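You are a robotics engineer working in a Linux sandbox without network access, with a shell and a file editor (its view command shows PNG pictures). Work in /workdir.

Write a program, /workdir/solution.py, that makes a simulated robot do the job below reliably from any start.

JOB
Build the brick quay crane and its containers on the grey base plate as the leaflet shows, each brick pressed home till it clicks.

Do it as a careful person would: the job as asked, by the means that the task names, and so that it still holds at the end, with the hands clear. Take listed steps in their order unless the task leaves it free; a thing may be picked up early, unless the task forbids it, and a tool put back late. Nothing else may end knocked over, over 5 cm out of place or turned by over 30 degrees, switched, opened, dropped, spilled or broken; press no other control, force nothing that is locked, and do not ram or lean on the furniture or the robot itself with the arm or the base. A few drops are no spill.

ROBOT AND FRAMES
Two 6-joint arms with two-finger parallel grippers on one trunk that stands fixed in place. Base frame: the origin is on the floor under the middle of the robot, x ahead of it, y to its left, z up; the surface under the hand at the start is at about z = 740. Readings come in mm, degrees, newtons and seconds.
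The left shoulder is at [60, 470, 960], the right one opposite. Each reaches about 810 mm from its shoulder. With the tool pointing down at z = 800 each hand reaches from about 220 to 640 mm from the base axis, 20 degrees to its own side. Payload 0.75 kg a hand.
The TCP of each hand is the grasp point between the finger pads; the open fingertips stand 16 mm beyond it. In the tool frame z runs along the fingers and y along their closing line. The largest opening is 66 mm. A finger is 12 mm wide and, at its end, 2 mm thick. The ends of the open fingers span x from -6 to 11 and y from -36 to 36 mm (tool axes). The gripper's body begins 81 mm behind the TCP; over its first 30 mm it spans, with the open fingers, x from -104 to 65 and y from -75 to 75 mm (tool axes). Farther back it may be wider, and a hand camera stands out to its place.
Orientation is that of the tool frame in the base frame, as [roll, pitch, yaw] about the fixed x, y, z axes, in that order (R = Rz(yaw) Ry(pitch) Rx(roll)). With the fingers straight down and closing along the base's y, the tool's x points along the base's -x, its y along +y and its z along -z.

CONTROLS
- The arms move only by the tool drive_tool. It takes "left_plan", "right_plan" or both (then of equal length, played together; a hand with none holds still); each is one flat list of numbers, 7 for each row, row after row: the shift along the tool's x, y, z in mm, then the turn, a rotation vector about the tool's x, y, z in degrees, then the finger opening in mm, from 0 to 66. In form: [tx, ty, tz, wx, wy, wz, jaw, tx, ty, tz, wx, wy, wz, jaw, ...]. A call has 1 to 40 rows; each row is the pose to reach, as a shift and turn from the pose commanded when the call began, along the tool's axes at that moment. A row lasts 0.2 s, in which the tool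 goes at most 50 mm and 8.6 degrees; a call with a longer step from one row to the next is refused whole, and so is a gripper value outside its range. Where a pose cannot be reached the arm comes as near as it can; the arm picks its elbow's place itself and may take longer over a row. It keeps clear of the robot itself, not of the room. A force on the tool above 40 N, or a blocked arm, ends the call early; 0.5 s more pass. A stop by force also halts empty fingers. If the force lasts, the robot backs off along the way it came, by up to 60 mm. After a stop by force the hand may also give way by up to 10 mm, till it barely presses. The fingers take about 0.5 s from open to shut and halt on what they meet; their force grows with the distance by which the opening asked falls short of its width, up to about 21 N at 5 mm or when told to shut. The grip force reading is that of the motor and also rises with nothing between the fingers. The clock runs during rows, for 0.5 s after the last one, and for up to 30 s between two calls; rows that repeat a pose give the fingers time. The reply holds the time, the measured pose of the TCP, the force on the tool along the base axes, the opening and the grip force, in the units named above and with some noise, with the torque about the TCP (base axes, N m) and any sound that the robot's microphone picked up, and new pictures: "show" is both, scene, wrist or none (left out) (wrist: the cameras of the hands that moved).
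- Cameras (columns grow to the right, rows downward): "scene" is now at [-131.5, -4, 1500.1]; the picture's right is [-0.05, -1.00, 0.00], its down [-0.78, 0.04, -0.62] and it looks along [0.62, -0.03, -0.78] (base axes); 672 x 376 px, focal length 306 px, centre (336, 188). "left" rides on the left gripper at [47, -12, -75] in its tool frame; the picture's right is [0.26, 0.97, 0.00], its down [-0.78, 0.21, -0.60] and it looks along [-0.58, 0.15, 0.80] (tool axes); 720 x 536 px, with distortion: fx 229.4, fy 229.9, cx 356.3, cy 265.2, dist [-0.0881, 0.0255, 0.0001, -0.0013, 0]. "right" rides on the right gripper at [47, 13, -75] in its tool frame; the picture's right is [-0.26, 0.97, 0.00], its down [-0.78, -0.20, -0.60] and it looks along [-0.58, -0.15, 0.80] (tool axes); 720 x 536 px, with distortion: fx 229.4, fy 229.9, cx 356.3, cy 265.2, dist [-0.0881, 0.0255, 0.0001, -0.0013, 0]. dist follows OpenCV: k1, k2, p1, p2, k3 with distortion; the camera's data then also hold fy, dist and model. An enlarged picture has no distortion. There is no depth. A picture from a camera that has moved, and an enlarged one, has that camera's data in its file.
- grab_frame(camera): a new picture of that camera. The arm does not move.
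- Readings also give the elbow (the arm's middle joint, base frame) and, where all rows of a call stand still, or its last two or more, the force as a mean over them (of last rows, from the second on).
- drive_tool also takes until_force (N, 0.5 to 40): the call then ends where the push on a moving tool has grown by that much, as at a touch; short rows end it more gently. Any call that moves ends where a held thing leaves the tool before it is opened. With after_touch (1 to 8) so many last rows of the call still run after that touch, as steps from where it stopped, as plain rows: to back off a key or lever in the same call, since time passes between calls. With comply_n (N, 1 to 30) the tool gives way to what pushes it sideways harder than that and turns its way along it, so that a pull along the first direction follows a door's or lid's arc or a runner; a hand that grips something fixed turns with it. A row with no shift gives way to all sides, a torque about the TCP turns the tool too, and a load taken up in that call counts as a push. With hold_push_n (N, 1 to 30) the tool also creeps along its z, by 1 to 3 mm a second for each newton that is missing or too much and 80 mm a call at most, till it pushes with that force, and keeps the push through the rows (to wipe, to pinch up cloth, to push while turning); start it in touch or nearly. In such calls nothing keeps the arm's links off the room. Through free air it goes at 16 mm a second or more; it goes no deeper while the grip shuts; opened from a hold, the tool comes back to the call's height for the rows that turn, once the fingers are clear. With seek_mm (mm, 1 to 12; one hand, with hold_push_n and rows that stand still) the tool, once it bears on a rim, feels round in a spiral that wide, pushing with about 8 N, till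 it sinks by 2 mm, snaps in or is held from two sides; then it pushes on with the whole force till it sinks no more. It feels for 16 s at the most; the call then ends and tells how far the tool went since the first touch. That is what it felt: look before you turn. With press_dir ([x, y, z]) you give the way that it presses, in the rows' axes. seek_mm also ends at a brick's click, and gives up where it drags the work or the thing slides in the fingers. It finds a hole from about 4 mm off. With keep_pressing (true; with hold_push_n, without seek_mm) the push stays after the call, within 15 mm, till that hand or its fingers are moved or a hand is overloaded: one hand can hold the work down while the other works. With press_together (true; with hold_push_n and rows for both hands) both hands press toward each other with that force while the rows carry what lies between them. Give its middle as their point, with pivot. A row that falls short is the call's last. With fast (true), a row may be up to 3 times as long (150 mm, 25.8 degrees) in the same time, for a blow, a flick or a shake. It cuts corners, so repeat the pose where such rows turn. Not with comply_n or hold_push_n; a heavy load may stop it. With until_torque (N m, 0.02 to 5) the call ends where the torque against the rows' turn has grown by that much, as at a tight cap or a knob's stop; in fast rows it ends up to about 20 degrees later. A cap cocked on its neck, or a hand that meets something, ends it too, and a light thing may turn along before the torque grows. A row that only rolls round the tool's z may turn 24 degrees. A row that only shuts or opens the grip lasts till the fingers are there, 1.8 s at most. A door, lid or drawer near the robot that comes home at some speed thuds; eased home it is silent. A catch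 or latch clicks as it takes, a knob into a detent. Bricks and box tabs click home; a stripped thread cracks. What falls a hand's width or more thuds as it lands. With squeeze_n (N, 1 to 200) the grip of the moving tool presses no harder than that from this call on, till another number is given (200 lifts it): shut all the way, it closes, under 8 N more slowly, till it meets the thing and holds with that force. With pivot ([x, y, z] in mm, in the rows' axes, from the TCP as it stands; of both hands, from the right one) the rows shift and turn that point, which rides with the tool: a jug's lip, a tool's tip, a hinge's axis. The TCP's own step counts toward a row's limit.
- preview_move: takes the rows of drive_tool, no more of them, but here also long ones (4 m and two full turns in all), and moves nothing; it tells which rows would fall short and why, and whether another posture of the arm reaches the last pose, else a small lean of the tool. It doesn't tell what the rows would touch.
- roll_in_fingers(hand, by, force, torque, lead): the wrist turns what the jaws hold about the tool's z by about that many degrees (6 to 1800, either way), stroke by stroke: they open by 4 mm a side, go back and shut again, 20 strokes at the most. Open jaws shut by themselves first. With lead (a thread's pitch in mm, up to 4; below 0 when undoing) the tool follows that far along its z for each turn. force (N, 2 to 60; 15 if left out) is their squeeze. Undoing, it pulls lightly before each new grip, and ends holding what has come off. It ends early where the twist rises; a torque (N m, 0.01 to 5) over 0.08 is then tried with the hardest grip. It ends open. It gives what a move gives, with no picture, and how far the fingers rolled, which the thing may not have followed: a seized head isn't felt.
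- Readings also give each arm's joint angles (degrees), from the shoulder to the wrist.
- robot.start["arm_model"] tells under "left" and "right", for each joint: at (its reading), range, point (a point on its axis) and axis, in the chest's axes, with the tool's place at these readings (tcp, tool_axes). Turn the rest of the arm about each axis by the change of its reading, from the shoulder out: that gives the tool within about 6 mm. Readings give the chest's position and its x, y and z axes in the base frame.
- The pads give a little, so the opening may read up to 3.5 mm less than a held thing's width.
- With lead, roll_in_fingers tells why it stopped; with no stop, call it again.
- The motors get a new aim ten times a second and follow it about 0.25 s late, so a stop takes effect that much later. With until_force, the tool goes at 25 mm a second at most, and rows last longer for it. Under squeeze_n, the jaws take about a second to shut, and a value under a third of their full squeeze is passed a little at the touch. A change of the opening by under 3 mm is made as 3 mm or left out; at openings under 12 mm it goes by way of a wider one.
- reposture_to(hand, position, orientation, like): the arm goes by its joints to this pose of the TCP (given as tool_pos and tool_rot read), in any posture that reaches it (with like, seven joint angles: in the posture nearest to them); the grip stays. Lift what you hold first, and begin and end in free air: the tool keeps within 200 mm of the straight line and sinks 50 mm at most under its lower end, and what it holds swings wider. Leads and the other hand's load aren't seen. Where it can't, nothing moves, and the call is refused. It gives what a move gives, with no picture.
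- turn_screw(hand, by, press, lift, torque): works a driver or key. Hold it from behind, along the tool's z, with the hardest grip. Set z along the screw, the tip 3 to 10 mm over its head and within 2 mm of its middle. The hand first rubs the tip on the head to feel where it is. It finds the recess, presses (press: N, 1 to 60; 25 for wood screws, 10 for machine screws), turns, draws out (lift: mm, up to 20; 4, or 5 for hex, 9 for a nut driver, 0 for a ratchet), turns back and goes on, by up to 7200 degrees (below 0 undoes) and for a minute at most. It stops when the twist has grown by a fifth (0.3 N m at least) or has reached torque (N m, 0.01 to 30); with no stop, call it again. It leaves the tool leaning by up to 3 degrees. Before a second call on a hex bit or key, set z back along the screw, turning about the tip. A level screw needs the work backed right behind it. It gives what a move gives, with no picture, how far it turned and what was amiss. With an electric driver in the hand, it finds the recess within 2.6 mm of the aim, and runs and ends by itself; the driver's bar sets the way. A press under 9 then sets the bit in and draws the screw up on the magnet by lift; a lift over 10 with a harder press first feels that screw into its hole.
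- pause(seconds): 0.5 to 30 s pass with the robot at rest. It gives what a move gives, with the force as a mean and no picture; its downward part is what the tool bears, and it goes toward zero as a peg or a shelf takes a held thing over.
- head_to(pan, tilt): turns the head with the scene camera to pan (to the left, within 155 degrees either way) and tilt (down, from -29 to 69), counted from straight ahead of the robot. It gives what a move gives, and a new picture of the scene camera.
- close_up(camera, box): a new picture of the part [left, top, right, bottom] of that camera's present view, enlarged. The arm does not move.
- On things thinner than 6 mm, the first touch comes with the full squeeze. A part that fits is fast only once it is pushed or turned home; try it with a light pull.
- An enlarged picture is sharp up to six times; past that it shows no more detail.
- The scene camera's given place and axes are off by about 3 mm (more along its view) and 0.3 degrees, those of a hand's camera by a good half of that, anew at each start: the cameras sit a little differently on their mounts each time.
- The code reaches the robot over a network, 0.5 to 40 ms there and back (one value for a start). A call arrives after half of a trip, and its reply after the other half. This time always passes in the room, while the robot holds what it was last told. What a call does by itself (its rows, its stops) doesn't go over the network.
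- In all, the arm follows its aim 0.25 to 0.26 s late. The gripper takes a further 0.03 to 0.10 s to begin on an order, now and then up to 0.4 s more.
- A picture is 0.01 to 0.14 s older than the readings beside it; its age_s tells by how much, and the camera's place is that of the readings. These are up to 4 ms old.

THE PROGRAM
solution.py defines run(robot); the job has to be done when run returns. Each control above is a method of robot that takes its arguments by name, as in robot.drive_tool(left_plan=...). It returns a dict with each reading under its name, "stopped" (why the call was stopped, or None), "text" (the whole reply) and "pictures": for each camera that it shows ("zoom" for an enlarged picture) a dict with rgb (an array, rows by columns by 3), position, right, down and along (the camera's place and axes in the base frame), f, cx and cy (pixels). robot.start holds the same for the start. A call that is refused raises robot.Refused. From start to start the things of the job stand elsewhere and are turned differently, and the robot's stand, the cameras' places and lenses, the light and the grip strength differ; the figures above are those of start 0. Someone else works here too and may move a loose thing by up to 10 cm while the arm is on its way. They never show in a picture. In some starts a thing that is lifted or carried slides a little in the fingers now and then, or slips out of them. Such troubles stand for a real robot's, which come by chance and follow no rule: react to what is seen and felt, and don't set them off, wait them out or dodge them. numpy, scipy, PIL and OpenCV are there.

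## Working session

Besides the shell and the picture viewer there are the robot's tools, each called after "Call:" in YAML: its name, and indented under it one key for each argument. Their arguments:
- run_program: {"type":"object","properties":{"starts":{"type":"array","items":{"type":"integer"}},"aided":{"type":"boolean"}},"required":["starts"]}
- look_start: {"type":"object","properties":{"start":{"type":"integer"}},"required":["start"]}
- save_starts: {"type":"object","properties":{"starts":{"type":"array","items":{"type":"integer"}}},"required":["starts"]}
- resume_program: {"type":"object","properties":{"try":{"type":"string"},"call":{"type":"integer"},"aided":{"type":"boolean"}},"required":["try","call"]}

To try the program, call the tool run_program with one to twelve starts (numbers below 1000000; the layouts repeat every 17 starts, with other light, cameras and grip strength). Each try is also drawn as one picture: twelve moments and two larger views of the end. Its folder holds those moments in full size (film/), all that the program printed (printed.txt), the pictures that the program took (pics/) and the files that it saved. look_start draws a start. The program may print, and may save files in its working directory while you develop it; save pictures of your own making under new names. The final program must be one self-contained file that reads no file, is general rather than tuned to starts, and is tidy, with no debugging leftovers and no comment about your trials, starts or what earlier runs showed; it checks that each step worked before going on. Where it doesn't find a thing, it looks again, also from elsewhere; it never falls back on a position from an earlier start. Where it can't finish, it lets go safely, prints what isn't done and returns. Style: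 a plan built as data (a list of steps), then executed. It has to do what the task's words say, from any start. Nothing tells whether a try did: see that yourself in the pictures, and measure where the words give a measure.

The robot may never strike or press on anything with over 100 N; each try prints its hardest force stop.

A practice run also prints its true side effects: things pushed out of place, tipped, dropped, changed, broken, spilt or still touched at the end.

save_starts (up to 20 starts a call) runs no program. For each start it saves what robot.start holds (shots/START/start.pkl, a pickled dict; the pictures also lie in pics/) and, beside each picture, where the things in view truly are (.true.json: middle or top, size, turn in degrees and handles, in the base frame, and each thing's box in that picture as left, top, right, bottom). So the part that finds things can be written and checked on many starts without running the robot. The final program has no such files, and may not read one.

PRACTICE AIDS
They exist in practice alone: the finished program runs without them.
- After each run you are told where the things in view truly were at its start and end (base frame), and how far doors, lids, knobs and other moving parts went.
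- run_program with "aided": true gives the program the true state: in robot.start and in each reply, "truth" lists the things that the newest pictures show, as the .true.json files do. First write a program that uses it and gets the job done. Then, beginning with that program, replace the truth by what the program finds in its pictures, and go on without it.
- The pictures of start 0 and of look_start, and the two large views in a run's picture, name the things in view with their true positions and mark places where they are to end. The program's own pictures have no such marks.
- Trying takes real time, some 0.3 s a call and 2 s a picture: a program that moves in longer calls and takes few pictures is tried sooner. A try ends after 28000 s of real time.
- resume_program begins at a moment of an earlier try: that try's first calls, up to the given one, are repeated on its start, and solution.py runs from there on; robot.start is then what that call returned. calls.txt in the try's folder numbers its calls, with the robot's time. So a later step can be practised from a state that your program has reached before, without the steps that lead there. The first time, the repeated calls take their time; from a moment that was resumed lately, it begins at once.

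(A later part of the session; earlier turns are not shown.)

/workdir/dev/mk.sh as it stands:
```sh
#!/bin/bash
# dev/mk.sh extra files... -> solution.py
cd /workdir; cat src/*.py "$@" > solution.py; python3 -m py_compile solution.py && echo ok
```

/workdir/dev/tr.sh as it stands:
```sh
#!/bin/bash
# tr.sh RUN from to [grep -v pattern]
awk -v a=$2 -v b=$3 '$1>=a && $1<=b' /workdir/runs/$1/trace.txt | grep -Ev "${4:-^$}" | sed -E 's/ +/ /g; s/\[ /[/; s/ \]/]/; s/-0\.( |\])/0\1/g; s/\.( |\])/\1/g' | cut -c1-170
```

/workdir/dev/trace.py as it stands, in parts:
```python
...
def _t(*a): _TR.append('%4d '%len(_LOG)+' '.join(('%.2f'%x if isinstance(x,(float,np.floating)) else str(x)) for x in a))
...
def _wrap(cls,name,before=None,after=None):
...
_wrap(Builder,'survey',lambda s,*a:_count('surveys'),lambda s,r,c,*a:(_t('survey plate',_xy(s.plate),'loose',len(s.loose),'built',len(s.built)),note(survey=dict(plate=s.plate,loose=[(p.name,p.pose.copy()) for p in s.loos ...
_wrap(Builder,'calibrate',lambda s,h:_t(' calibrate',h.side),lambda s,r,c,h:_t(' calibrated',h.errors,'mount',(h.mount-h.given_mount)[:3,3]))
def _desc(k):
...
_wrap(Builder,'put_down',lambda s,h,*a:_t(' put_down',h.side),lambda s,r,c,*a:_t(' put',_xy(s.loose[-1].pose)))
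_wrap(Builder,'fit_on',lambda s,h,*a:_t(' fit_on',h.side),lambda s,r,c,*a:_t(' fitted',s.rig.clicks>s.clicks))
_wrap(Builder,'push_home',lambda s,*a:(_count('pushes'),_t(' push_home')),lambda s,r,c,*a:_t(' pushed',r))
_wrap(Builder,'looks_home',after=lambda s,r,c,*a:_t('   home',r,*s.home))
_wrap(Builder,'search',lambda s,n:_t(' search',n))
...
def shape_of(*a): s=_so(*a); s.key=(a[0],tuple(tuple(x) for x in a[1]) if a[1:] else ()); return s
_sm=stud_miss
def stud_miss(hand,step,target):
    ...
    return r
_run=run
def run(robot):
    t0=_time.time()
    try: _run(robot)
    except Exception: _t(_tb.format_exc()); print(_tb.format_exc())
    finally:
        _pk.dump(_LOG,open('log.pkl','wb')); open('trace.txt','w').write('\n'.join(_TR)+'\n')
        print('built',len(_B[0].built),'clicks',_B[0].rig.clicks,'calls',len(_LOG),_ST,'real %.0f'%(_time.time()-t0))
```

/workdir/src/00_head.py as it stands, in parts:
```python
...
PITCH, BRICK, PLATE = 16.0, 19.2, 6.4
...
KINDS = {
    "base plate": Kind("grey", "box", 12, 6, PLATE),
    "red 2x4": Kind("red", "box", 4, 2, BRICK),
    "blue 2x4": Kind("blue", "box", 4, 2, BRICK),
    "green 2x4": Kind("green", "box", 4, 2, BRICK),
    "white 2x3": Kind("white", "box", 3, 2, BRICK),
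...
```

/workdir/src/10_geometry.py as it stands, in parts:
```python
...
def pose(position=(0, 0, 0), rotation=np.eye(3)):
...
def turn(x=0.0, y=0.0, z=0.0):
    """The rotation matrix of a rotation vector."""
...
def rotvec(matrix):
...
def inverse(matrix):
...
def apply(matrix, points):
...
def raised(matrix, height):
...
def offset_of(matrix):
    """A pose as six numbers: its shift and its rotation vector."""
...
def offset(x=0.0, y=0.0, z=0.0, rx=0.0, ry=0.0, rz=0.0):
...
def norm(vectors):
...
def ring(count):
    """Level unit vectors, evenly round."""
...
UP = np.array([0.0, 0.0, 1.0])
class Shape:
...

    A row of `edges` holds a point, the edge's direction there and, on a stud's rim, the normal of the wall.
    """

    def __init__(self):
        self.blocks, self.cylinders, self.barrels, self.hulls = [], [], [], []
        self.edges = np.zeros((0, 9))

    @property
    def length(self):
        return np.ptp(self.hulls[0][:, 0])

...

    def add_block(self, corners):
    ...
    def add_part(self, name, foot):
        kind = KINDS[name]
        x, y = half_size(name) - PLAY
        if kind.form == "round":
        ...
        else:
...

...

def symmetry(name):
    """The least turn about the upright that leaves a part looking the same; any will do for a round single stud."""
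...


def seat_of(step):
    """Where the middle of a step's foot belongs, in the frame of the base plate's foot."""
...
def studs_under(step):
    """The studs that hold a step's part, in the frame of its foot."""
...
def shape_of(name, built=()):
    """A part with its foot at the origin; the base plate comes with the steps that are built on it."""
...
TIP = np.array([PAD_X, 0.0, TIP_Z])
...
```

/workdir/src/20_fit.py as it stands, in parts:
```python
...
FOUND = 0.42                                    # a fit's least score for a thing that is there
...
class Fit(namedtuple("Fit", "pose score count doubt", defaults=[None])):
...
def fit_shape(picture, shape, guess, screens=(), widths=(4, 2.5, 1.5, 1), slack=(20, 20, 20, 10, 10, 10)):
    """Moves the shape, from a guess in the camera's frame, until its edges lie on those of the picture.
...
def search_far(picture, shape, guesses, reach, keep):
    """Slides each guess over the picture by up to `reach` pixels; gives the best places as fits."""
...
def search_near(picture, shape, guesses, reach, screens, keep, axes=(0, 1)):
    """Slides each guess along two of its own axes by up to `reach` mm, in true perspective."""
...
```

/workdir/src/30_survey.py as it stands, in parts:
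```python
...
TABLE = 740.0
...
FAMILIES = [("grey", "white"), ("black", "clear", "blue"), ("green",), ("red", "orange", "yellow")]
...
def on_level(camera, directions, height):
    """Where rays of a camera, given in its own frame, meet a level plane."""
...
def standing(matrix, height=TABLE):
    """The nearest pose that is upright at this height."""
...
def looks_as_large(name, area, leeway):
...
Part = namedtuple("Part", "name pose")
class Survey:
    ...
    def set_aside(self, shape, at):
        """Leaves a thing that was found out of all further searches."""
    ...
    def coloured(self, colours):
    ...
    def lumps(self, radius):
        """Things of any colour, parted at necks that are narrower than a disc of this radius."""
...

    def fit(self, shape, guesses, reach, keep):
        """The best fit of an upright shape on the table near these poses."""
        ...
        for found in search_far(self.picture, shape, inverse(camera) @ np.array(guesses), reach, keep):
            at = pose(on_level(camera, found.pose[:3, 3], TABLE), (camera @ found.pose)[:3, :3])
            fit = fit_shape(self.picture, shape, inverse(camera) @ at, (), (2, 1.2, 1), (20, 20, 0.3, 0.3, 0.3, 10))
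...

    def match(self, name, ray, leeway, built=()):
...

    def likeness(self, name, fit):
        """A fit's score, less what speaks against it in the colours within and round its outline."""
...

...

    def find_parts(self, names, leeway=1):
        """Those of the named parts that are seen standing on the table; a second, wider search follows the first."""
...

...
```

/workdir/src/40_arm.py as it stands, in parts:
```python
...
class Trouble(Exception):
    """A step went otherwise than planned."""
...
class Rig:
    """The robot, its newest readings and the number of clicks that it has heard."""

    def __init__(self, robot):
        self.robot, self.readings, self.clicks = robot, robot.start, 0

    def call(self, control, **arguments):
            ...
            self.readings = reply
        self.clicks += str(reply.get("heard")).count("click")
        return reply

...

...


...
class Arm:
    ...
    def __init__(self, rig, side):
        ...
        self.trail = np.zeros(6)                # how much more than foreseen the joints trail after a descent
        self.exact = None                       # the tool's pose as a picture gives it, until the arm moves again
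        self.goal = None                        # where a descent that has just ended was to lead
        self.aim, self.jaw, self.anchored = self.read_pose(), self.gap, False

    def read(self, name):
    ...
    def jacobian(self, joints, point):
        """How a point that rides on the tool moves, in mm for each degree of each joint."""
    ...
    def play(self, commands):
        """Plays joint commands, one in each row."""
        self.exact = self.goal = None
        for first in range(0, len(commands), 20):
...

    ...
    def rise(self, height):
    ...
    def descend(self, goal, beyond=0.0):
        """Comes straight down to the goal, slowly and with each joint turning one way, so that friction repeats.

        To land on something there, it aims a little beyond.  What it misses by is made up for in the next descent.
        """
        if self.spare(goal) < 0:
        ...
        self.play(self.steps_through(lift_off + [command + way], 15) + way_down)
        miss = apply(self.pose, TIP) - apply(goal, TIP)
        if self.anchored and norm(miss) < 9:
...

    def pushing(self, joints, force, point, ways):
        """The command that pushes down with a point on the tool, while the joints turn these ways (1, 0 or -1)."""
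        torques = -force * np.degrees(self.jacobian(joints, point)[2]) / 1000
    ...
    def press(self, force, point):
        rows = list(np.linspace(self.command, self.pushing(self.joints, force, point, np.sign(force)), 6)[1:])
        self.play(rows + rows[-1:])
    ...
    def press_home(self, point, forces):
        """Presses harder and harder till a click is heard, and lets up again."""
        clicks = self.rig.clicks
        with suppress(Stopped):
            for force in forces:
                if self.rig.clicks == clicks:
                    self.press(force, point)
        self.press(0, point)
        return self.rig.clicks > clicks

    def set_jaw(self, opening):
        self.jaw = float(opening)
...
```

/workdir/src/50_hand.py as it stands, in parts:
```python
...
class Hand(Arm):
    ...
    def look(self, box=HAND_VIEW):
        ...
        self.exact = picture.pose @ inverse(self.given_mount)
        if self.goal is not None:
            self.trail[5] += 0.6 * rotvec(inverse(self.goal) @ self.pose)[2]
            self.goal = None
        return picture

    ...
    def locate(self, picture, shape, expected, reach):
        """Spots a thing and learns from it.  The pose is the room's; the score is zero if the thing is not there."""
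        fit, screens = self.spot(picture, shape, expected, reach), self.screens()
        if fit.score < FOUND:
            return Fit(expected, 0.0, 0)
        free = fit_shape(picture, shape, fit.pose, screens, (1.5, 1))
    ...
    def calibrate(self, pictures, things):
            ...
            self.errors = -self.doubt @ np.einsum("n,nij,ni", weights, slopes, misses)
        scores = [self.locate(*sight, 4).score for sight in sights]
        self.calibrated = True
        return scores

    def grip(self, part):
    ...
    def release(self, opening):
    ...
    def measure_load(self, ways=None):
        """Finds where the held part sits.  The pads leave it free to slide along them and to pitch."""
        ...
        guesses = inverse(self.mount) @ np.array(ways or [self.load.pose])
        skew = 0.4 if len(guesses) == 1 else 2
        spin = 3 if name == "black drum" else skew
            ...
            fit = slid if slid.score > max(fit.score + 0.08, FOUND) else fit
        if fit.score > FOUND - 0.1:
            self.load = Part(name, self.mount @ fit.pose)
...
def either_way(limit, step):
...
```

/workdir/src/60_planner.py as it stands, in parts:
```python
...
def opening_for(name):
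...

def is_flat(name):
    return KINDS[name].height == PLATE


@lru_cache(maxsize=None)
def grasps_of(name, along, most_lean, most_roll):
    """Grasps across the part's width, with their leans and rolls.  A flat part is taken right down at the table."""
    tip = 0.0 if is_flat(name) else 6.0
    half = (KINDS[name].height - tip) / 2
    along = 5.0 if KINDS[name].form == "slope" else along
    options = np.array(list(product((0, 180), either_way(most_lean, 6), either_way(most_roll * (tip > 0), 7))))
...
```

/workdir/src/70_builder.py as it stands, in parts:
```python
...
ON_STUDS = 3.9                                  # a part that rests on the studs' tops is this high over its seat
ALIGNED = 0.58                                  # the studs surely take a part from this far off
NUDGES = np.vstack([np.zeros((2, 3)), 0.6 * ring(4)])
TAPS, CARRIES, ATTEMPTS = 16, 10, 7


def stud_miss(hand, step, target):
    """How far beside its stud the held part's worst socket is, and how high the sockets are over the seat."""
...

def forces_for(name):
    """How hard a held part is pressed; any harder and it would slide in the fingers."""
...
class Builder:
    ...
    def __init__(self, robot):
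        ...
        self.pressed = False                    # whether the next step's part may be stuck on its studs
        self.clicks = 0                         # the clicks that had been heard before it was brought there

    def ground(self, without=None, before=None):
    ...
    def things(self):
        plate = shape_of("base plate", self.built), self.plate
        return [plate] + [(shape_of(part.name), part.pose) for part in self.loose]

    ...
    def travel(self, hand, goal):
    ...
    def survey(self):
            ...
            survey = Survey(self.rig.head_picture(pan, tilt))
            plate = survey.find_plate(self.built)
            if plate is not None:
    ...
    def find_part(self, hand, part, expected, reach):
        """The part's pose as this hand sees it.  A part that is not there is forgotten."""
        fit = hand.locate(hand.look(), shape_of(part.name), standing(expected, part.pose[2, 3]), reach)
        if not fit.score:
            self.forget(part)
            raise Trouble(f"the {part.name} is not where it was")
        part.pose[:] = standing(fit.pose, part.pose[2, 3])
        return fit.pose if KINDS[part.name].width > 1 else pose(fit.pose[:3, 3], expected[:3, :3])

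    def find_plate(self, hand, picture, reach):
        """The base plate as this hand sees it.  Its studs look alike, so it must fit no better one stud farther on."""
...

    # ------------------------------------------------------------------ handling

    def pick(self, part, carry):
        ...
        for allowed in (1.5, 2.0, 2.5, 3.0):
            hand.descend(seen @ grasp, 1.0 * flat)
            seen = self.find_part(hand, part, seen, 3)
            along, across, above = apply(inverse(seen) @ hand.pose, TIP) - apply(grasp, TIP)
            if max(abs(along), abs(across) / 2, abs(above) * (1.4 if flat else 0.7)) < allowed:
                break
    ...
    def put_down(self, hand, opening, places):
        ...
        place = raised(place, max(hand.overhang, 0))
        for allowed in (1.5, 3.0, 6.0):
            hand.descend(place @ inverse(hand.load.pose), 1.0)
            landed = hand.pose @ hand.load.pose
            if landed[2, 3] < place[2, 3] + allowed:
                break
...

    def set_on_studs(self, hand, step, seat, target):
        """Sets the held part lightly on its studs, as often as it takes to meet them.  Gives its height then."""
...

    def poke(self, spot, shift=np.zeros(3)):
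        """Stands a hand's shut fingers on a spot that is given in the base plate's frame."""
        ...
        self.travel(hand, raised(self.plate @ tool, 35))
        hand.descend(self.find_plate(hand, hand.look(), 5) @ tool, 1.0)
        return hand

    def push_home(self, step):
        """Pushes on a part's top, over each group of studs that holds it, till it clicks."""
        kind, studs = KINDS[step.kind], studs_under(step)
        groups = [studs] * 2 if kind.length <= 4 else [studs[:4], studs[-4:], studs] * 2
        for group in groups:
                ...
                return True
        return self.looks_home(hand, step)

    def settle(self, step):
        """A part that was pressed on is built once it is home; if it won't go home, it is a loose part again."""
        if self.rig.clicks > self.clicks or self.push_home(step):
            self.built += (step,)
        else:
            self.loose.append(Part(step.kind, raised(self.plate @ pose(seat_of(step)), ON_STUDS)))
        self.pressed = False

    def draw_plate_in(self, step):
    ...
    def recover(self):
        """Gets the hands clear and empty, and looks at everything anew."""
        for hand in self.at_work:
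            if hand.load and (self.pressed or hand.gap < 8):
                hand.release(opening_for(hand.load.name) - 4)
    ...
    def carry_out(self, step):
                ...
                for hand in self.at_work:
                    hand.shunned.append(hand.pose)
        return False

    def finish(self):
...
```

```bash
cd /workdir && for s in 18 22 24 26 27 28; do echo "--- $s"; awk '/STEP 11/{f=1} /STEP 12/{f=0} f' runs/021_start$s/trace.txt | awk '/fit_on/{g=1} g' | grep -E "press|click|home|rel|!!!|stopped" | sed -E 's/ +/ /g; s/\[ /[/; s/ \]/]/; s/-0\.( |\])/0\1/g; s/\.( |\])/\1/g' | cut -c1-110 | grep -v "press 0" ; done
```

```text
--- 18
 534 rel [1.3 -1.4 3.3 0 -0.1 -0.2] miss 2.05
 535 rel [0 -0.4 3.5 0 0.2 -0.3] miss 0.66
 537 rel [0.2 -0.8 3.2 0 -0.1 -0.3] miss 1.11
 538 rel [-0.3 -1.4 3.3 0.1 0.1 0] miss 1.45
 541 rel [-0.4 0.3 2.6 0 -0.3 0] miss 0.50
 542 press 12 moved [0.2 0.4 -0.4] F [-2.7 2.8 15]
 543 press 20 moved [0 0.3 -2.3] F [-8.8 8.1 18.7]
 546 rel [-0.4 0.4 0.3 0.1 -0.9 0.2] miss 0.64
 549 !!!! looks_home the base plate is not where it was
 559 push_home
 563 press 14 moved [0.4 -0.2 -0.5] F [-8.7 10.4 16.7]
 564 press 22 moved [0.1 0.1 0.2] F [-13.2 14.1 23.1]
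 565 >> ['stopped in row 6 (left hand): the force on the tool passed its limit at 40 N (the readings are from 
 565 !!!! press the left arm was stopped in row 6 (left hand): the force on the tool passed its limit at 40 N 
 573 >> ['heard: click']
 573 press 14 moved [-0.1 -0.1 -1.4] F [-3.7 -4.8 19.8]
--- 22
 391 rel [1.3 -1 4 -0.1 0 -0.4] miss 1.85
 392 rel [0 0.4 3.5 0 0.1 0] miss 0.39
 394 rel [-0.2 0.1 3.3 0 0.1 0] miss 0.28
 395 press 12 moved [0.7 -0.1 -1] F [-9.5 10.3 14.6]
 396 press 20 moved [0 0.1 -0.3] F [-9.7 8.3 21.5]
 399 rel [0.4 1.5 7.6 0.3 -0.1 -1] miss 2.72
 402 rel [0 0.3 2.5 0 0 0] miss 0.28
 403 press 12 moved [0.4 -0.3 -0.7] F [ 9.7 -10.1 17.6]
 404 press 20 moved [0 0.2 -0.1] F [-4.8 4.6 25]
 407 rel [-0.2 0.1 2.4 -0.4 0.1 0] miss 0.24
 410 home False 0.42 861 [-0.7 -0.2 0.1 0 0.1 0.1]
 410 push_home
 414 press 14 moved [0.7 0.1 -2.8] F [-1.2 0.5 17.5]
 415 press 22 moved [0.2 0 -0.1] F [ 5.7 -4.2 27.9]
 416 press 28 moved [0 0.1 0] F [-1.4 0.1 28.5]
 424 press 14 moved [0.1 -0.2 -3] F [10.4 9.2 17.6]
 425 press 22 moved [0.1 0 0] F [ 1.3 0.4 26.9]
 426 press 28 moved [0.1 -0.1 -0.1] F [12.3 13.1 34.3]
 432 press 14 moved [0.2 0.1 -0.4] F [ 2.2 2.4 17.9]
 433 >> ['heard: click']
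 433 press 22 moved [-0.3 0 -0.2] F [6.6 6.8 26.3]
--- 24
 459 rel [-0.1 0.3 3.9 -0.3 -0.4 0.4] miss 0.60
 460 rel [-0.3 -0.2 3.7 -0.3 0.3 0] miss 0.42
 462 rel [-0.2 0.1 3.4 -0.3 0.2 -0.1] miss 0.25
 463 press 12 moved [-0.1 -0.1 -0.2] F [0.3 -0.3 16.4]
 464 press 20 moved [0.1 -0.1 -0.5] F [-4 -3.5 20.8]
 467 rel [-0.1 0 2.7 -0.4 -0.1 -0.1] miss 0.21
 470 home False 0.41 721 [0.1 0.4 0 0 0 0]
 470 push_home
 474 press 14 moved [0.6 0.1 -1.9] F [-2 -2 14.5]
 475 press 22 moved [0.1 -0.1 0] F [ 7.1 6.5 28 ]
 476 press 28 moved [0.1 -0.1 0] F [-2.8 -1.2 32 ]
 482 press 14 moved [-0.2 -0.6 -2.7] F [7.8 7.9 14.9]
 483 >> ['heard: click']
 483 press 22 moved [0.1 0 -0.1] F [ 5.2 6.1 26.4]
--- 26
 616 rel [-0.1 0 3.4 0.7 -0.2 0] miss 0.14
 617 press 12 moved [-0.3 -0.1 -0.3] F [1.2 1.3 15.2]
 618 press 20 moved [0.2 -0.1 -0.5] F [ 3.8 3 23]
 621 rel [-0.1 0.1 2.4 0.7 -0.1 0.1] miss 0.14
 624 home False 0.44 782 [-0.6 0.3 0.1 0 0 0.2]
 624 push_home
 628 press 14 moved [0 -0.1 -2.3] F [ 0.5 -0.9 13.6]
 629 press 22 moved [0.3 0 -0.4] F [-2.8 -1.1 22.7]
 630 press 28 moved [0.2 0 -0.1] F [ 3.3 1.8 29.1]
 636 press 14 moved [0.2 -0.2 -2.7] F [ 6.1 2.3 14.3]
 637 press 22 moved [0.2 -0.1 -0.2] F [ 3.5 1.4 25.4]
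 638 >> ['heard: click']
 638 press 28 moved [0.1 -0.1 -0.2] F [ 0.7 -0.1 28.1]
--- 27
 400 rel [1.1 -0.6 4.5 -0.1 -0.2 0.1] miss 1.32
 401 rel [-0.8 0.1 4 0.2 -0.2 0.1] miss 0.79
 403 rel [-0.4 -0.2 3.9 0.1 -0.2 0] miss 0.50
 404 press 12 moved [0 -0.1 -0.7] F [ 14 -12.4 16]
 405 press 20 moved [-0.2 0.3 -1.9] F [-3.6 2.9 21.1]
 408 rel [-0.3 -0.3 1.5 0.3 -0.2 0.1] miss 0.51
 411 home False 0.60 796 [-0.6 -0.4 0.1 0 0.1 0]
 411 push_home
 415 press 14 moved [0.8 -0.2 -1.3] F [ 12.1 -11 18.3]
 416 press 22 moved [0 0 0] F [-9.6 8.8 22.9]
 417 >> ['stopped in row 6 (left hand): the force on the tool passed its limit at 40 N (the readings are from 
 417 !!!! press the left arm was stopped in row 6 (left hand): the force on the tool passed its limit at 40 N 
 426 press 14 moved [0.3 -0.5 -1.2] F [12 11.9 23.7]
 427 press 22 moved [0.2 -0.1 0] F [-16.2 -16.6 27.6]
 428 >> ['heard: click', 'stopped in row 3 (right hand): the force on the tool passed its limit at 40 N (the r
 428 !!!! press the right arm was stopped in row 3 (right hand): the force on the tool passed its limit at 40 
--- 28
 316 rel [-0.1 -0.1 3.3 0.2 0 0.1] miss 0.18
 317 press 12 moved [-0.2 0 -0.4] F [1.6 1.8 14.8]
 318 press 20 moved [0.3 -0.2 -1.1] F [-5.7 -3 20.2]
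 321 rel [-0.1 0 2.6 0.1 0 0] miss 0.13
 324 home False 0.37 763 [-0.4 0.3 0.1 0 0 0.1]
 324 push_home
 328 press 14 moved [-0.1 0 -2.4] F [1.8 1.3 15.3]
 329 press 22 moved [0.1 0 0] F [5.7 2.7 28 ]
 330 press 28 moved [0.1 0 0.1] F [ 4.5 2.4 34.2]
 336 press 14 moved [-0.2 -0.5 -2.6] F [5.9 3 14.8]
 337 press 22 moved [0.2 0 -0.1] F [ 3.9 1 25.5]
 338 press 28 moved [0.1 -0.1 -0.1] F [-2.6 -0.3 32.6]
 343 >> ['heard: click']
 344 press 14 moved [0.4 0.1 -0.1] F [ 4.9 3.4 19.9]
 345 press 22 moved [0.1 -0.1 0] F [-3 -2 26.7]
 346 press 28 moved [-0.2 0 0.2] F [0.9 -0.7 32.5]
 347 >> ['stopped in row 6 (right hand): the force on the tool passed its limit at 44 N (the readings are from
 347 !!!! press the right arm was stopped in row 6 (right hand): the force on the tool passed its limit at 44 
 354 press 14 moved [0 -0.2 0] F [ 3.4 1.7 19.6]
 355 press 22 moved [0.1 0 0] F [4.4 2.9 28 ]
 356 press 28 moved [0.1 -0.1 0] F [ 5.8 4.3 33.9]
 362 press 14 moved [0.5 0 0] F [-0.3 -0.7 17.6]
 363 press 22 moved [0 0 0] F [2.3 1 25.2]
 364 press 28 moved [0.1 -0.1 0] F [-2.7 -1 31.9]
 370 press 14 moved [-0.2 0 -0.1] F [4.6 3.4 20.1]
 371 press 22 moved [-0.1 -0.1 0] F [2.5 0.9 26.1]
 372 press 28 moved [0 -0.1 0] F [-2.7 -1.5 31.1]
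 373 >> ['stopped in row 5 (right hand): the force on the tool passed its limit at 42 N (the readings are from
 373 !!!! press the right arm was stopped in row 5 (right hand): the force on the tool passed its limit at 42 
 377 home True 0.77 493 [0.1 -0.2 0 0 0.1 0]
```

```bash
cd /workdir && dev/tr.sh 021_start22 393 401;  grep -h "press 0 " runs/021*/trace.txt | sed -E 's/.*moved \[([^]]*)\] F \[([^]]*)\]/\1 \2/' | python3 -c "
import sys,numpy as np
A=np.loadtxt(sys.stdin); print(len(A)); print(np.percentile(A,[0,5,25,50,75,95,100],axis=0).round(1))"; dev/tr.sh 021_start27 379 386; dev/tr.sh 021_start27 550 556; python3 - <<'E'
import pickle
L=pickle.load(open('/workdir/runs/021_start22/log.pkl','rb'))
for i in range(393,402):
    e=L[i]; print(i+1,e['control'],[(t['name'][:12],t['centre'],t['tilt'],t['foot_top_z']) for t in e.get('truth') or [] if 'plate' in t['name'] and 'two-by-two' not in t['name']])
E
```

```text
 393 locate 0.76 1089 [0.3 0 0 0.2 -0.1 0]
 394 load 0.83 648 [0 0 0 0 0 0] gap 30.80 over -0.4
 394 rel [-0.2 0.1 3.3 0 0.1 0] miss 0.28
 395 press 12 moved [0.7 -0.1 -1] F [-9.5 10.3 14.6]
 396 press 20 moved [0 0.1 -0.3] F [-9.7 8.3 21.5]
 397 press 0 moved [0 -0.1 5.7] F [-17.7 18.7 -0.5]
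 398 locate 0.26 1094 [-0.2 -1.3 0.5 0 0 0.8]
 399 load 0.84 648 [0 0 0.2 0.1 0.1 -0.1] gap 30.80 over -0.2
 399 rel [0.4 1.5 7.6 0.3 -0.1 -1] miss 2.72
 400 descend miss [0 0.1 -1.9] Fz 2.90
 401 locate 0.76 1122 [0.1 -0.4 0.2 0 -0.1 -0.1]
152
[[ -2.   -1.2  -0.6 -17.7 -19.1  -4.7]
 [ -0.9  -0.5  -0.2 -10.7 -13.6  -2.5]
 [ -0.4  -0.1  -0.1  -2.   -1.9  -1.6]
 [ -0.3   0.1   0.    2.4   1.2  -0.6]
 [ -0.1   0.2   0.2   6.1   4.4   0.4]
 [  0.2   0.6   1.4  15.9  13.9   3.2]
 [  1.    1.1   5.7  21.1  18.7   6.2]]
 379 descend miss [1.6 0.2 0] Fz 4.70
 380 locate 0.78 1985 [0.1 1.7 0.1 0 0 0.1]
 381 load 0.69 203 [0 0 0 0 0 0] gap 30.40 over -5.1
 381 rel [0.1 0.3 3.8 0.5 0.1 0] miss 0.31
 382 >> ['heard: click']
 382 press 12 moved [-0.7 -0.1 -3] F [-2.2 -4.1 14.5]
 383 press 0 moved [1 0.6 4.1] F [-15.2 -12.4 0.5]
 386 locate 0.75 2855 [-0.3 0.5 0.1 -0.1 0 0.3]
 386 home True 0.88 210 [0.1 0 0 0 0 0]
 386 fitted True
 386 == STEP 11 yellow beam t=726
 386 pick left yellow beam [489.1 225 -99.9] lean 18 roll 0 twist -0 open 48 cost 2.0
 550 locate 0.76 1442 [-0.3 0.3 -0.5 -0.1 0 -0.1]
 551 load 0.68 202 [0 0 0 0 0 0] gap 30.40 over -6.4
 551 rel [0 0.3 3.2 0 -0.2 0.2] miss 0.38
 552 >> ['heard: click']
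 552 press 12 moved [-0.3 -0.4 -3] F [11.9 10.6 16.5]
 553 press 0 moved [0.2 0.5 2.9] F [-9.5 -8.5 -0.4]
 556 locate 0.75 2467 [0.2 0 -0.6 0.1 0.1 0.2]
 556 home True 0.59 210 [0.1 0.2 0 0 0 0]
 556 fitted True
 556 == STEP 15 white roof t=1035
 556 pick left white roof [372.7 183.6 24.3] lean 0 roll 0 twist -0 open 48 cost 3.4
394 close_up [('grey base pl', [418.0, -57.0, 745.0], 0, [740.0, 751.0]), ('yellow two-b', [449.0, -56.0, 813.0], 0, [808.0, 818.0])]
395 drive_tool [('grey base pl', [418.0, -57.0, 745.0], 0, [740.0, 751.0]), ('yellow two-b', [450.0, -56.0, 812.0], 0, [807.0, 818.0])]
396 drive_tool [('grey base pl', [418.0, -57.0, 745.0], 0, [740.0, 751.0]), ('yellow two-b', [450.0, -56.0, 812.0], 0, [807.0, 818.0])]
397 drive_tool [('grey base pl', [418.0, -57.0, 751.0], 0, [745.0, 756.0]), ('yellow two-b', [450.0, -56.0, 818.0], 0, [812.0, 823.0])]
398 close_up [('grey base pl', [418.0, -57.0, 751.0], 0, [745.0, 756.0]), ('yellow two-b', [450.0, -56.0, 818.0], 0, [812.0, 823.0])]
399 close_up [('grey base pl', [418.0, -57.0, 751.0], 0, [745.0, 756.0]), ('yellow two-b', [450.0, -56.0, 818.0], 0, [812.0, 823.0])]
400 drive_tool [('grey base pl', [416.0, -57.0, 746.0], 0, [740.0, 751.0]), ('yellow two-b', [448.0, -55.0, 812.0], 0, [807.0, 818.0])]
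401 close_up [('grey base pl', [416.0, -57.0, 746.0], 0, [740.0, 751.0]), ('yellow two-b', [448.0, -55.0, 812.0], 0, [807.0, 818.0])]
402 close_up [('grey base pl', [416.0, -57.0, 746.0], 0, [740.0, 751.0]), ('yellow two-b', [448.0, -56.0, 812.0], 0, [807.0, 818.0])]
```

```bash
cd /workdir && cp -r src src_v21 && python3 - <<'E'
import re
def sub(f,a,b):
    s=open(f).read(); assert s.count(a)==1,(f,a,s.count(a)); open(f,'w').write(s.replace(a,b))
def between(f,a,b,new):
    s=open(f).read(); i=s.index(a); j=s.index(b,i); open(f,'w').write(s[:i]+new+s[j:])
A='src/40_arm.py'
sub(A,'''    """The robot, its newest readings and the number of clicks that it has heard."""

    def __init__(self, robot):
        self.robot, self.readings, self.clicks = robot, robot.start, 0
''','''    """The robot, its newest readings and what it has heard."""

    def __init__(self, robot):
        self.robot, self.readings = robot, robot.start
        self.clicked = False                    # whether a part has clicked home, and has not popped off again
''')
sub(A,'''        self.clicks += str(reply.get("heard")).count("click")
''','''        for sound in str(reply.get("heard")).split(","):
            self.clicked = "click" in sound or self.clicked and "pop" not in sound
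''')
sub(A,'''        self.goal = None                        # where a descent that has just ended was to lead
''','')
sub(A,'self.exact = self.goal = None','self.exact = None')
sub(A,'''        To land on something there, it aims a little beyond.  What it misses by is made up for in the next descent.
''','''        To land on something there, it aims a little beyond.
''')
between(A,'        miss = apply(self.pose, TIP) - apply(goal, TIP)','    def pushing','''
    def make_up_for(self, goal, landed):
        """Corrects the next descent by what the last one missed.  One that has landed tells nothing of the height."""
        miss = (apply(self.pose, TIP) - apply(goal, TIP)) * (1, 1, not landed)
        if self.anchored and norm(miss) < 9:
            self.trail += np.linalg.pinv(self.jacobian(self.joints, TIP)) @ miss * (0.45 if norm(miss) < 1.5 else 0.85)
            self.trail[5] += 0.6 * rotvec(inverse(goal) @ self.pose)[2]
            self.trail = np.clip(self.trail, -0.8, 0.8)

''')
sub(A,'''while the joints turn these ways (1, 0 or -1)."""''','''while the joints turn these ways (1 to -1)."""''')
sub(A,'point, np.sign(force)), 6)','point, 1 if force else 0.5), 6)')
between(A,'        clicks = self.rig.clicks','    def set_jaw','''        with suppress(Stopped):
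            for force in forces:
                if not self.rig.clicked:
                    self.press(force, point)
        self.press(0, point)

''')
H='src/50_hand.py'
sub(H,'''        if self.goal is not None:
            self.trail[5] += 0.6 * rotvec(inverse(self.goal) @ self.pose)[2]
            self.goal = None
''','')
sub(H,'''The pose is the room's; the score is zero if the thing is not there."""''','''The pose is the room's."""''')
between(H,'        skew = 0.4 if len','        if fit.score > FOUND - 0.1','''        reach, skew = (2.5, 0.4) if len(guesses) == 1 else (7, 2)
        spin = 3 if KINDS[name].form == "round" and not is_narrow(name) else skew
        depth = 0.03 if is_narrow(name) else 1

        def best_fit(guesses, reach, axes, slack):
            fits = [fit_shape(picture, shape, found.pose, screens, (6, 4, 2.5, 1.5), slack)
                    for found in search_near(picture, shape, guesses, reach, screens, 3, axes)]
            return max(fits, key=lambda fit: fit.score, default=Fit(guesses[0], 0.0, 0))

        fit = best_fit(guesses, reach, (0, 1), (2, 1, depth, skew, 1, spin))
        if fit.score < FOUND + 0.1 or len(guesses) == 1 and norm((fit.pose - guesses[0])[:3, 3]) > 1.2:
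            pitched = [guesses[0] @ offset(ry=pitch) for pitch in either_way(24, 3)]
            slid = best_fit(pitched, 12, (0, 2), (3, 1, 3, skew, 4, spin))
            fit = slid if slid.score > max(fit.score + 1.2 / np.sqrt(slid.count + 1), FOUND) else fit
''')
sub(H,'''    @property
    def overhang''','''    def lower_load(self, height):
        """Takes the held part to sit so much lower, on the same line of sight."""
        sight = apply(self.load.pose, 10 * UP) - self.mount[:3, 3]
        self.load = Part(self.load.name, pose(-height * sight / (self.pose[2, :3] @ sight)) @ self.load.pose)

    @property
    def overhang''')
sub('src/60_planner.py','''def is_flat(name):
    return KINDS[name].height == PLATE


''','')
sub('src/10_geometry.py','''def symmetry(name):''','''def is_flat(name):
    return KINDS[name].height == PLATE


def is_narrow(name):
    """Whether a part is too small for a picture to tell its distance and its turn."""
    return KINDS[name].width == 1


def symmetry(name):''')
S='src/30_survey.py'
between(S,'    def fit(self, shape, guesses','            at = pose(on_level','''    def fit(self, shape, finds):
        """The best fit of an upright shape on the table near what a search has found."""
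        camera, fits = self.picture.pose, [Fit(pose(), 0.0, 0)]
        for found in finds:
''')
between(S,'        kind = KINDS[name]\n        foot = on_level','    def likeness','''        kind, shape, camera = KINDS[name], shape_of(name, built), self.picture.pose
        foot = on_level(camera, ray, TABLE + kind.height / 2) - kind.height / 2 * UP
        yaws = np.arange(0, 360 if built else symmetry(name), 18 / kind.length)
        guesses, reach = [inverse(camera) @ offset(*foot, rz=yaw) for yaw in yaws], (6 + 5 * kind.length) * leeway ** 0.5
        return self.fit(shape, search_far(self.picture, shape, guesses, reach, 2 + kind.length // 2))

''')
between(S,'    def find_plate','    def find_parts','''    def find_plate(self, built, last):
        """The base plate with these steps built on it.  It is first looked for round where it last was."""
        shape, fits = shape_of("base plate", built), []
        if last is not None:
            guesses = [inverse(self.picture.pose) @ standing(last) @ offset(x, y, rz=yaw)
                       for x, y, yaw in product((-80, 0, 80), (-80, 0, 80), either_way(6, 2))]
            fits.append(self.fit(shape, search_near(self.picture, shape, guesses, 45, (), 4)))
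        if not fits or fits[0].score < FOUND + 0.1:
            patches, leeway = self.patches([self.coloured(FAMILIES[0]), self.lumps(30)]), 2 if built else 1
            fits += [self.match("base plate", ray, leeway, built) for ray, area in patches
                     if looks_as_large("base plate", area, leeway)]
        best = max(fits, key=lambda fit: fit.worth, default=None)
        if best is None or best.score < FOUND:
            return None
        self.set_aside(shape, best.pose)
        return best.pose

''')
B='src/70_builder.py'
sub(B,'TAPS, CARRIES, ATTEMPTS = 16, 10, 7','TAPS, CARRIES, ATTEMPTS = 12, 10, 7')
sub(B,'ALIGNED = 0.58 ','ALIGNED = 0.55 ')
sub(B,'''        self.clicks = 0                         # the clicks that had been heard before it was brought there
''','')
sub(B,'''shape_of("base plate", self.built), self.plate
''','''shape_of("base plate", self.built), standing(self.plate)
''')
sub(B,'survey.find_plate(self.built)','survey.find_plate(self.built, self.plate)')
sub(B,'''        if not fit.score:
            self.forget''','''        if fit.score < FOUND:
            self.forget''')
sub(B,'''return fit.pose if KINDS[part.name].width > 1 else pose(fit.pose[:3, 3], expected[:3, :3])''','''return pose(fit.pose[:3, 3], expected[:3, :3]) if is_narrow(part.name) else fit.pose''')
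between(B,'    def find_plate(self, hand','    # ------------------------------------------------------------------ handling','''    def find_plate(self, hand, reaches=(5, 12)):
        """Takes the base plate to be where this hand sees it.  It must fit no better one stud farther on."""
        shape, picture = shape_of("base plate", self.built), hand.look()
        for reach in reaches:
            fit = hand.locate(picture, shape, standing(self.plate), reach)
            seen_at = inverse(hand.camera(picture)) @ fit.pose
            rivals = [fit_shape(picture, shape, seen_at @ pose(PITCH * way), hand.screens(), (1,), (1, 1, *[0.1] * 4))
                      for way in ring(4) if reach > 3]
            if fit.score > FOUND and all(rival.worth < 1.03 * fit.worth for rival in rivals):
                self.plate = fit.pose
                return picture
        raise Trouble("the base plate is not where it was")

    def compare(self, hand, step, seat):
        """How far beside its stud the held part's worst socket is, and how high the sockets are over the seat."""
        if hand.measure_load().score < FOUND - 0.1 or hand.overhang > 2:
            raise Trouble(f"the {step.kind} sits badly in the fingers")
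        shifts = apply(inverse(self.plate @ seat) @ hand.pose @ hand.load.pose, studs_under(step)) - studs_under(step)
        return norm(shifts[:, :2]).max(), shifts[:, 2].mean()

    def looks_home(self, hand, step):
        """Whether the hand, from above, sees the step's part right at its seat."""
        picture = self.find_plate(hand)
        plate = inverse(hand.camera(picture)) @ self.plate
        seat, screens = plate @ pose(seat_of(step)), hand.screens() + [(shape_of("base plate", self.built), plate)]
        fit = fit_shape(picture, shape_of(step.kind), seat, screens, slack=(3, 3, 0.05, 0.1, 0.1, 1))
        return fit.score > FOUND + 0.08 and norm((fit.pose - seat)[:3, 3]) < 0.5

''')
sub(B,'''            hand.descend(seen @ grasp, 1.0 * flat)
            seen = self.find_part(hand, part, seen, 3)
            along, across, above = apply(inverse(seen) @ hand.pose, TIP) - apply(grasp, TIP)
''','''            hand.descend(seen @ grasp, (allowed - 0.5) * flat)
            seen = self.find_part(hand, part, seen, 3)
            along, across, above = apply(inverse(seen) @ hand.pose, TIP) - apply(grasp, TIP)
            hand.make_up_for(seen @ grasp, flat and above < 2)
''')
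sub(B,'''        for allowed in (1.5, 3.0, 6.0):
            hand.descend(place @ inverse(hand.load.pose), 1.0)
            landed = hand.pose @ hand.load.pose
            if landed[2, 3] < place[2, 3] + allowed:''','''        for beyond in (1.0, 2.5, 4.0):
            hand.descend(place @ inverse(hand.load.pose), beyond)
            landed = hand.pose @ hand.load.pose
            if landed[2, 3] < place[2, 3] + 1.5 * beyond:''')
between(B,'    def set_on_studs','    def poke','''    def tap(self, hand, step, seat, beyond):
        """Brings the held part down to the studs' tops and compares it with its seat."""
        tool = seat @ offset(z=ON_STUDS) @ inverse(hand.load.pose)
        hand.descend(self.plate @ tool, beyond)
        self.find_plate(hand, (2, 7))
        hand.make_up_for(self.plate @ tool, beyond > 0)
        return self.compare(hand, step, seat)

    def set_on_studs(self, hand, step, seat):
        """Sets the held part lightly on its studs, as often as it takes to meet them.  Gives its height then.

        A first descent in free air tells where the arm comes to rest.  How deep a narrow part sits in the fingers is
        then felt by standing it on the rim of its stud.
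        """
        self.tap(hand, step, seat @ offset(z=4), 0)
        if is_narrow(step.kind):
            hand.lower_load(self.tap(hand, step, seat @ offset(y=3), 2.7)[1] - ON_STUDS)
        for allowed in ALIGNED + 0.025 * np.arange(TAPS):
            aside, above = (0, 0) if self.rig.clicked else self.tap(hand, step, seat, 1.5)
            if aside < allowed and above < ON_STUDS + 2.5:
                return above
        raise Trouble(f"the {step.kind} does not come to rest over its studs")

    def fit_on(self, hand, step, seat):
        """Presses the held part on, till it clicks or has at least sunk onto its studs, and lets go of it."""
        self.travel(hand, raised(self.plate @ seat, 35) @ inverse(hand.load.pose))
        self.find_plate(hand)
        self.compare(hand, step, seat)
        self.rig.clicked = False
        for nudge in NUDGES:
            before = self.set_on_studs(hand, step, seat @ pose(nudge))
            self.pressed = True
            hand.press_home(apply(hand.load.pose, studs_under(step).mean(0)), forces_for(step.kind))
            if self.rig.clicked:
                break
            self.find_plate(hand, (2, 7))
            aside, above = self.compare(hand, step, seat)
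            if aside < 1 and above < max(min(before, ON_STUDS + 0.5) - 0.9, ON_STUDS - 0.7):
                break
            self.pressed = False
        else:
            raise Trouble(f"the {step.kind} does not go onto its studs")
        hand.release(opening_for(step.kind) - 4)
        hand.rise(45)

''')
sub(B,'''        hand.descend(self.find_plate(hand, hand.look(), 5) @ tool, 1.0)
''','''        self.find_plate(hand)
        hand.descend(self.plate @ tool, 1.0)
''')
between(B,'        groups = [studs] * 2','        return self.looks_home','''        groups = [studs] if kind.length <= 4 else [studs[:4], studs[-4:], studs]
        for effort, group in product((2, 3, 4), groups):
            hand = self.poke(seat_of(step) + group.mean(0) + (6 * (kind.form == "slope"), 0, kind.height + 1.5))
            hand.press_home(TIP, (14, 21, 27, 33)[:effort])
            hand.rise(40)
            if self.rig.clicked:
                return True
''')
sub(B,'if self.rig.clicks > self.clicks or self.push_home(step):','if self.rig.clicked or self.push_home(step):')
sub(B,'''ON_STUDS)))
        self.pressed = False
''','''ON_STUDS)))
        self.pressed = self.rig.clicked = False
''')
between(B,'def stud_miss','def forces_for','')
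sub(B,'''    kind = KINDS[name]
    return (11, 17) if kind.width == 1 else (12, 20) if kind.length == 2 or is_flat(name) else (12, 20, 26)''','''    return (10, 15) if is_narrow(name) else (12, 20) if KINDS[name].length == 2 or is_flat(name) else (12, 20, 26)''')
sub(B,'''        for hand in self.at_work:
            if hand.load and (self.pressed''','''        self.pressed |= self.rig.clicked
        for hand in self.at_work:
            if hand.load and (self.pressed''')
sub(B,'''                    hand.shunned.append(hand.pose)
''','''                    hand.shunned.append(hand.pose)
                    hand.calibrated &= attempt % 2 == 0
''')
sub(H,'''        scores = [self.locate(*sight, 4).score for sight in sights]
        self.calibrated = True
        return scores
''','''        for sight in sights:
            self.locate(*sight, 4)
        self.calibrated = True
''')
T='dev/trace.py'
sub(T,"lambda s,r,c,*a:_t(' fitted',s.rig.clicks>s.clicks))","lambda s,r,c,*a:_t(' fitted',s.rig.clicked))")
sub(T,"_t('   home',r,*s.home))","_t('   home',r))")
between(T,'_sm=stud_miss','_run=run',"""_wrap(Builder,'compare',after=lambda s,r,c,h,step,seat:_t('   rel %s miss %.2f'%(offset_of(inverse(s.plate@seat)@h.pose@h.load.pose),r[0])))
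_wrap(Hand,'lower_load',lambda h,d:_t('   lower',d))
""")
sub(T,"'clicks',_B[0].rig.clicks,","'heard',{k:sum(str(e.get('heard')).count(k) for e in _LOG) for k in ('click','pop','thud')},")
sub(T,"_wrap(Builder,'calibrate',lambda s,h:_t(' calibrate',h.side),lambda s,r,c,h:_t(' calibrated',h.errors,'mount',(h.mount-h.given_mount)[:3,3]))","_wrap(Hand,'calibrate',lambda h,*a:_t(' calibrate',h.side),lambda h,r,c,*a:_t(' calibrated',h.errors,'mount',(h.mount-h.given_mount)[:3,3]))")
E
grep -n "clicks\|stud_miss\|find_seat" src/*.py dev/trace.py; sed -i 's/f=S.fit(shape,.*$/f=Fit(last,0,0)/' dev/t19.py; timeout 550 python3 dev/t19.py 70,-60,0,0,0,3 '021_start21' '021_start26' '021_start28' | cut -c1-120
```

```text
src/70_builder.py:216:        """Presses the held part on, till it clicks or has at least sunk onto its studs, and lets go of it."""
src/70_builder.py:249:        """Pushes on a part's top, over each group of studs that holds it, till it clicks."""
021_start21 359 built 11 pan -6 truth [493.0, -137.0] -51.0 found [ 493.3 -143.8  -50.8] 7s | near last: 0.00 0 [ 512.7 
021_start21 366 built 11 pan -18 truth [493.0, -137.0] -51.0 found [ 492.8 -144.8  -50.8] 8s | near last: 0.00 0 [ 512.7
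021_start21 373 built 11 pan 8 truth [493.0, -137.0] -51.0 found [ 493.5 -142.4  -50.8] 7s | near last: 0.00 0 [ 512.7 -
021_start26 86 built 1 pan -6 truth [417.0, -264.0] 95.0 found [ 422.6 -258.8  -84.8] 5s | near last: 0.00 0 [ 415.1 -26
021_start26 179 built 2 pan -6 truth [440.0, -258.0] 101.0 found [ 445.5 -253.1  -79.3] 4s | near last: 0.00 0 [ 424.5 -
021_start26 794 built 18 pan -6 truth [466.0, -328.0] 119.0 found [ 471.5 -323.1  -61.4] 11s | near last: 0.00 0 [ 467.8
021_start26 801 built 18 pan -18 truth [466.0, -328.0] 119.0 found [ 472.5 -323.7  -61.4] 9s | near last: 0.00 0 [ 467.8
021_start26 808 built 18 pan 8 truth [466.0, -328.0] 119.0 found [ 470.  -322.6  -61.4] 11s | near last: 0.00 0 [ 467.8 
021_start28 169 built 5 pan -6 truth [408.0, -270.0] 91.0 found [ 411.2 -274.4  -89. ] 5s | near last: 0.00 0 [ 412.1 -2
021_start28 643 built 19 pan -6 truth [461.0, -256.0] 94.0 found [ 464.  -260.3  -85.8] 11s | near last: 0.00 0 [ 462.4 
021_start28 650 built 19 pan -18 truth [461.0, -256.0] 94.0 found [ 463.4 -260.3  -85.8] 7s | near last: 0.00 0 [ 462.4 
021_start28 657 built 19 pan 8 truth [461.0, -256.0] 94.0 found [ 464.1 -259.8  -85.8] 7s | near last: 0.00 0 [ 462.4 -2
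```

```bash
cd /workdir && dev/mk.sh dev/trace.py
```

```text
ok
```

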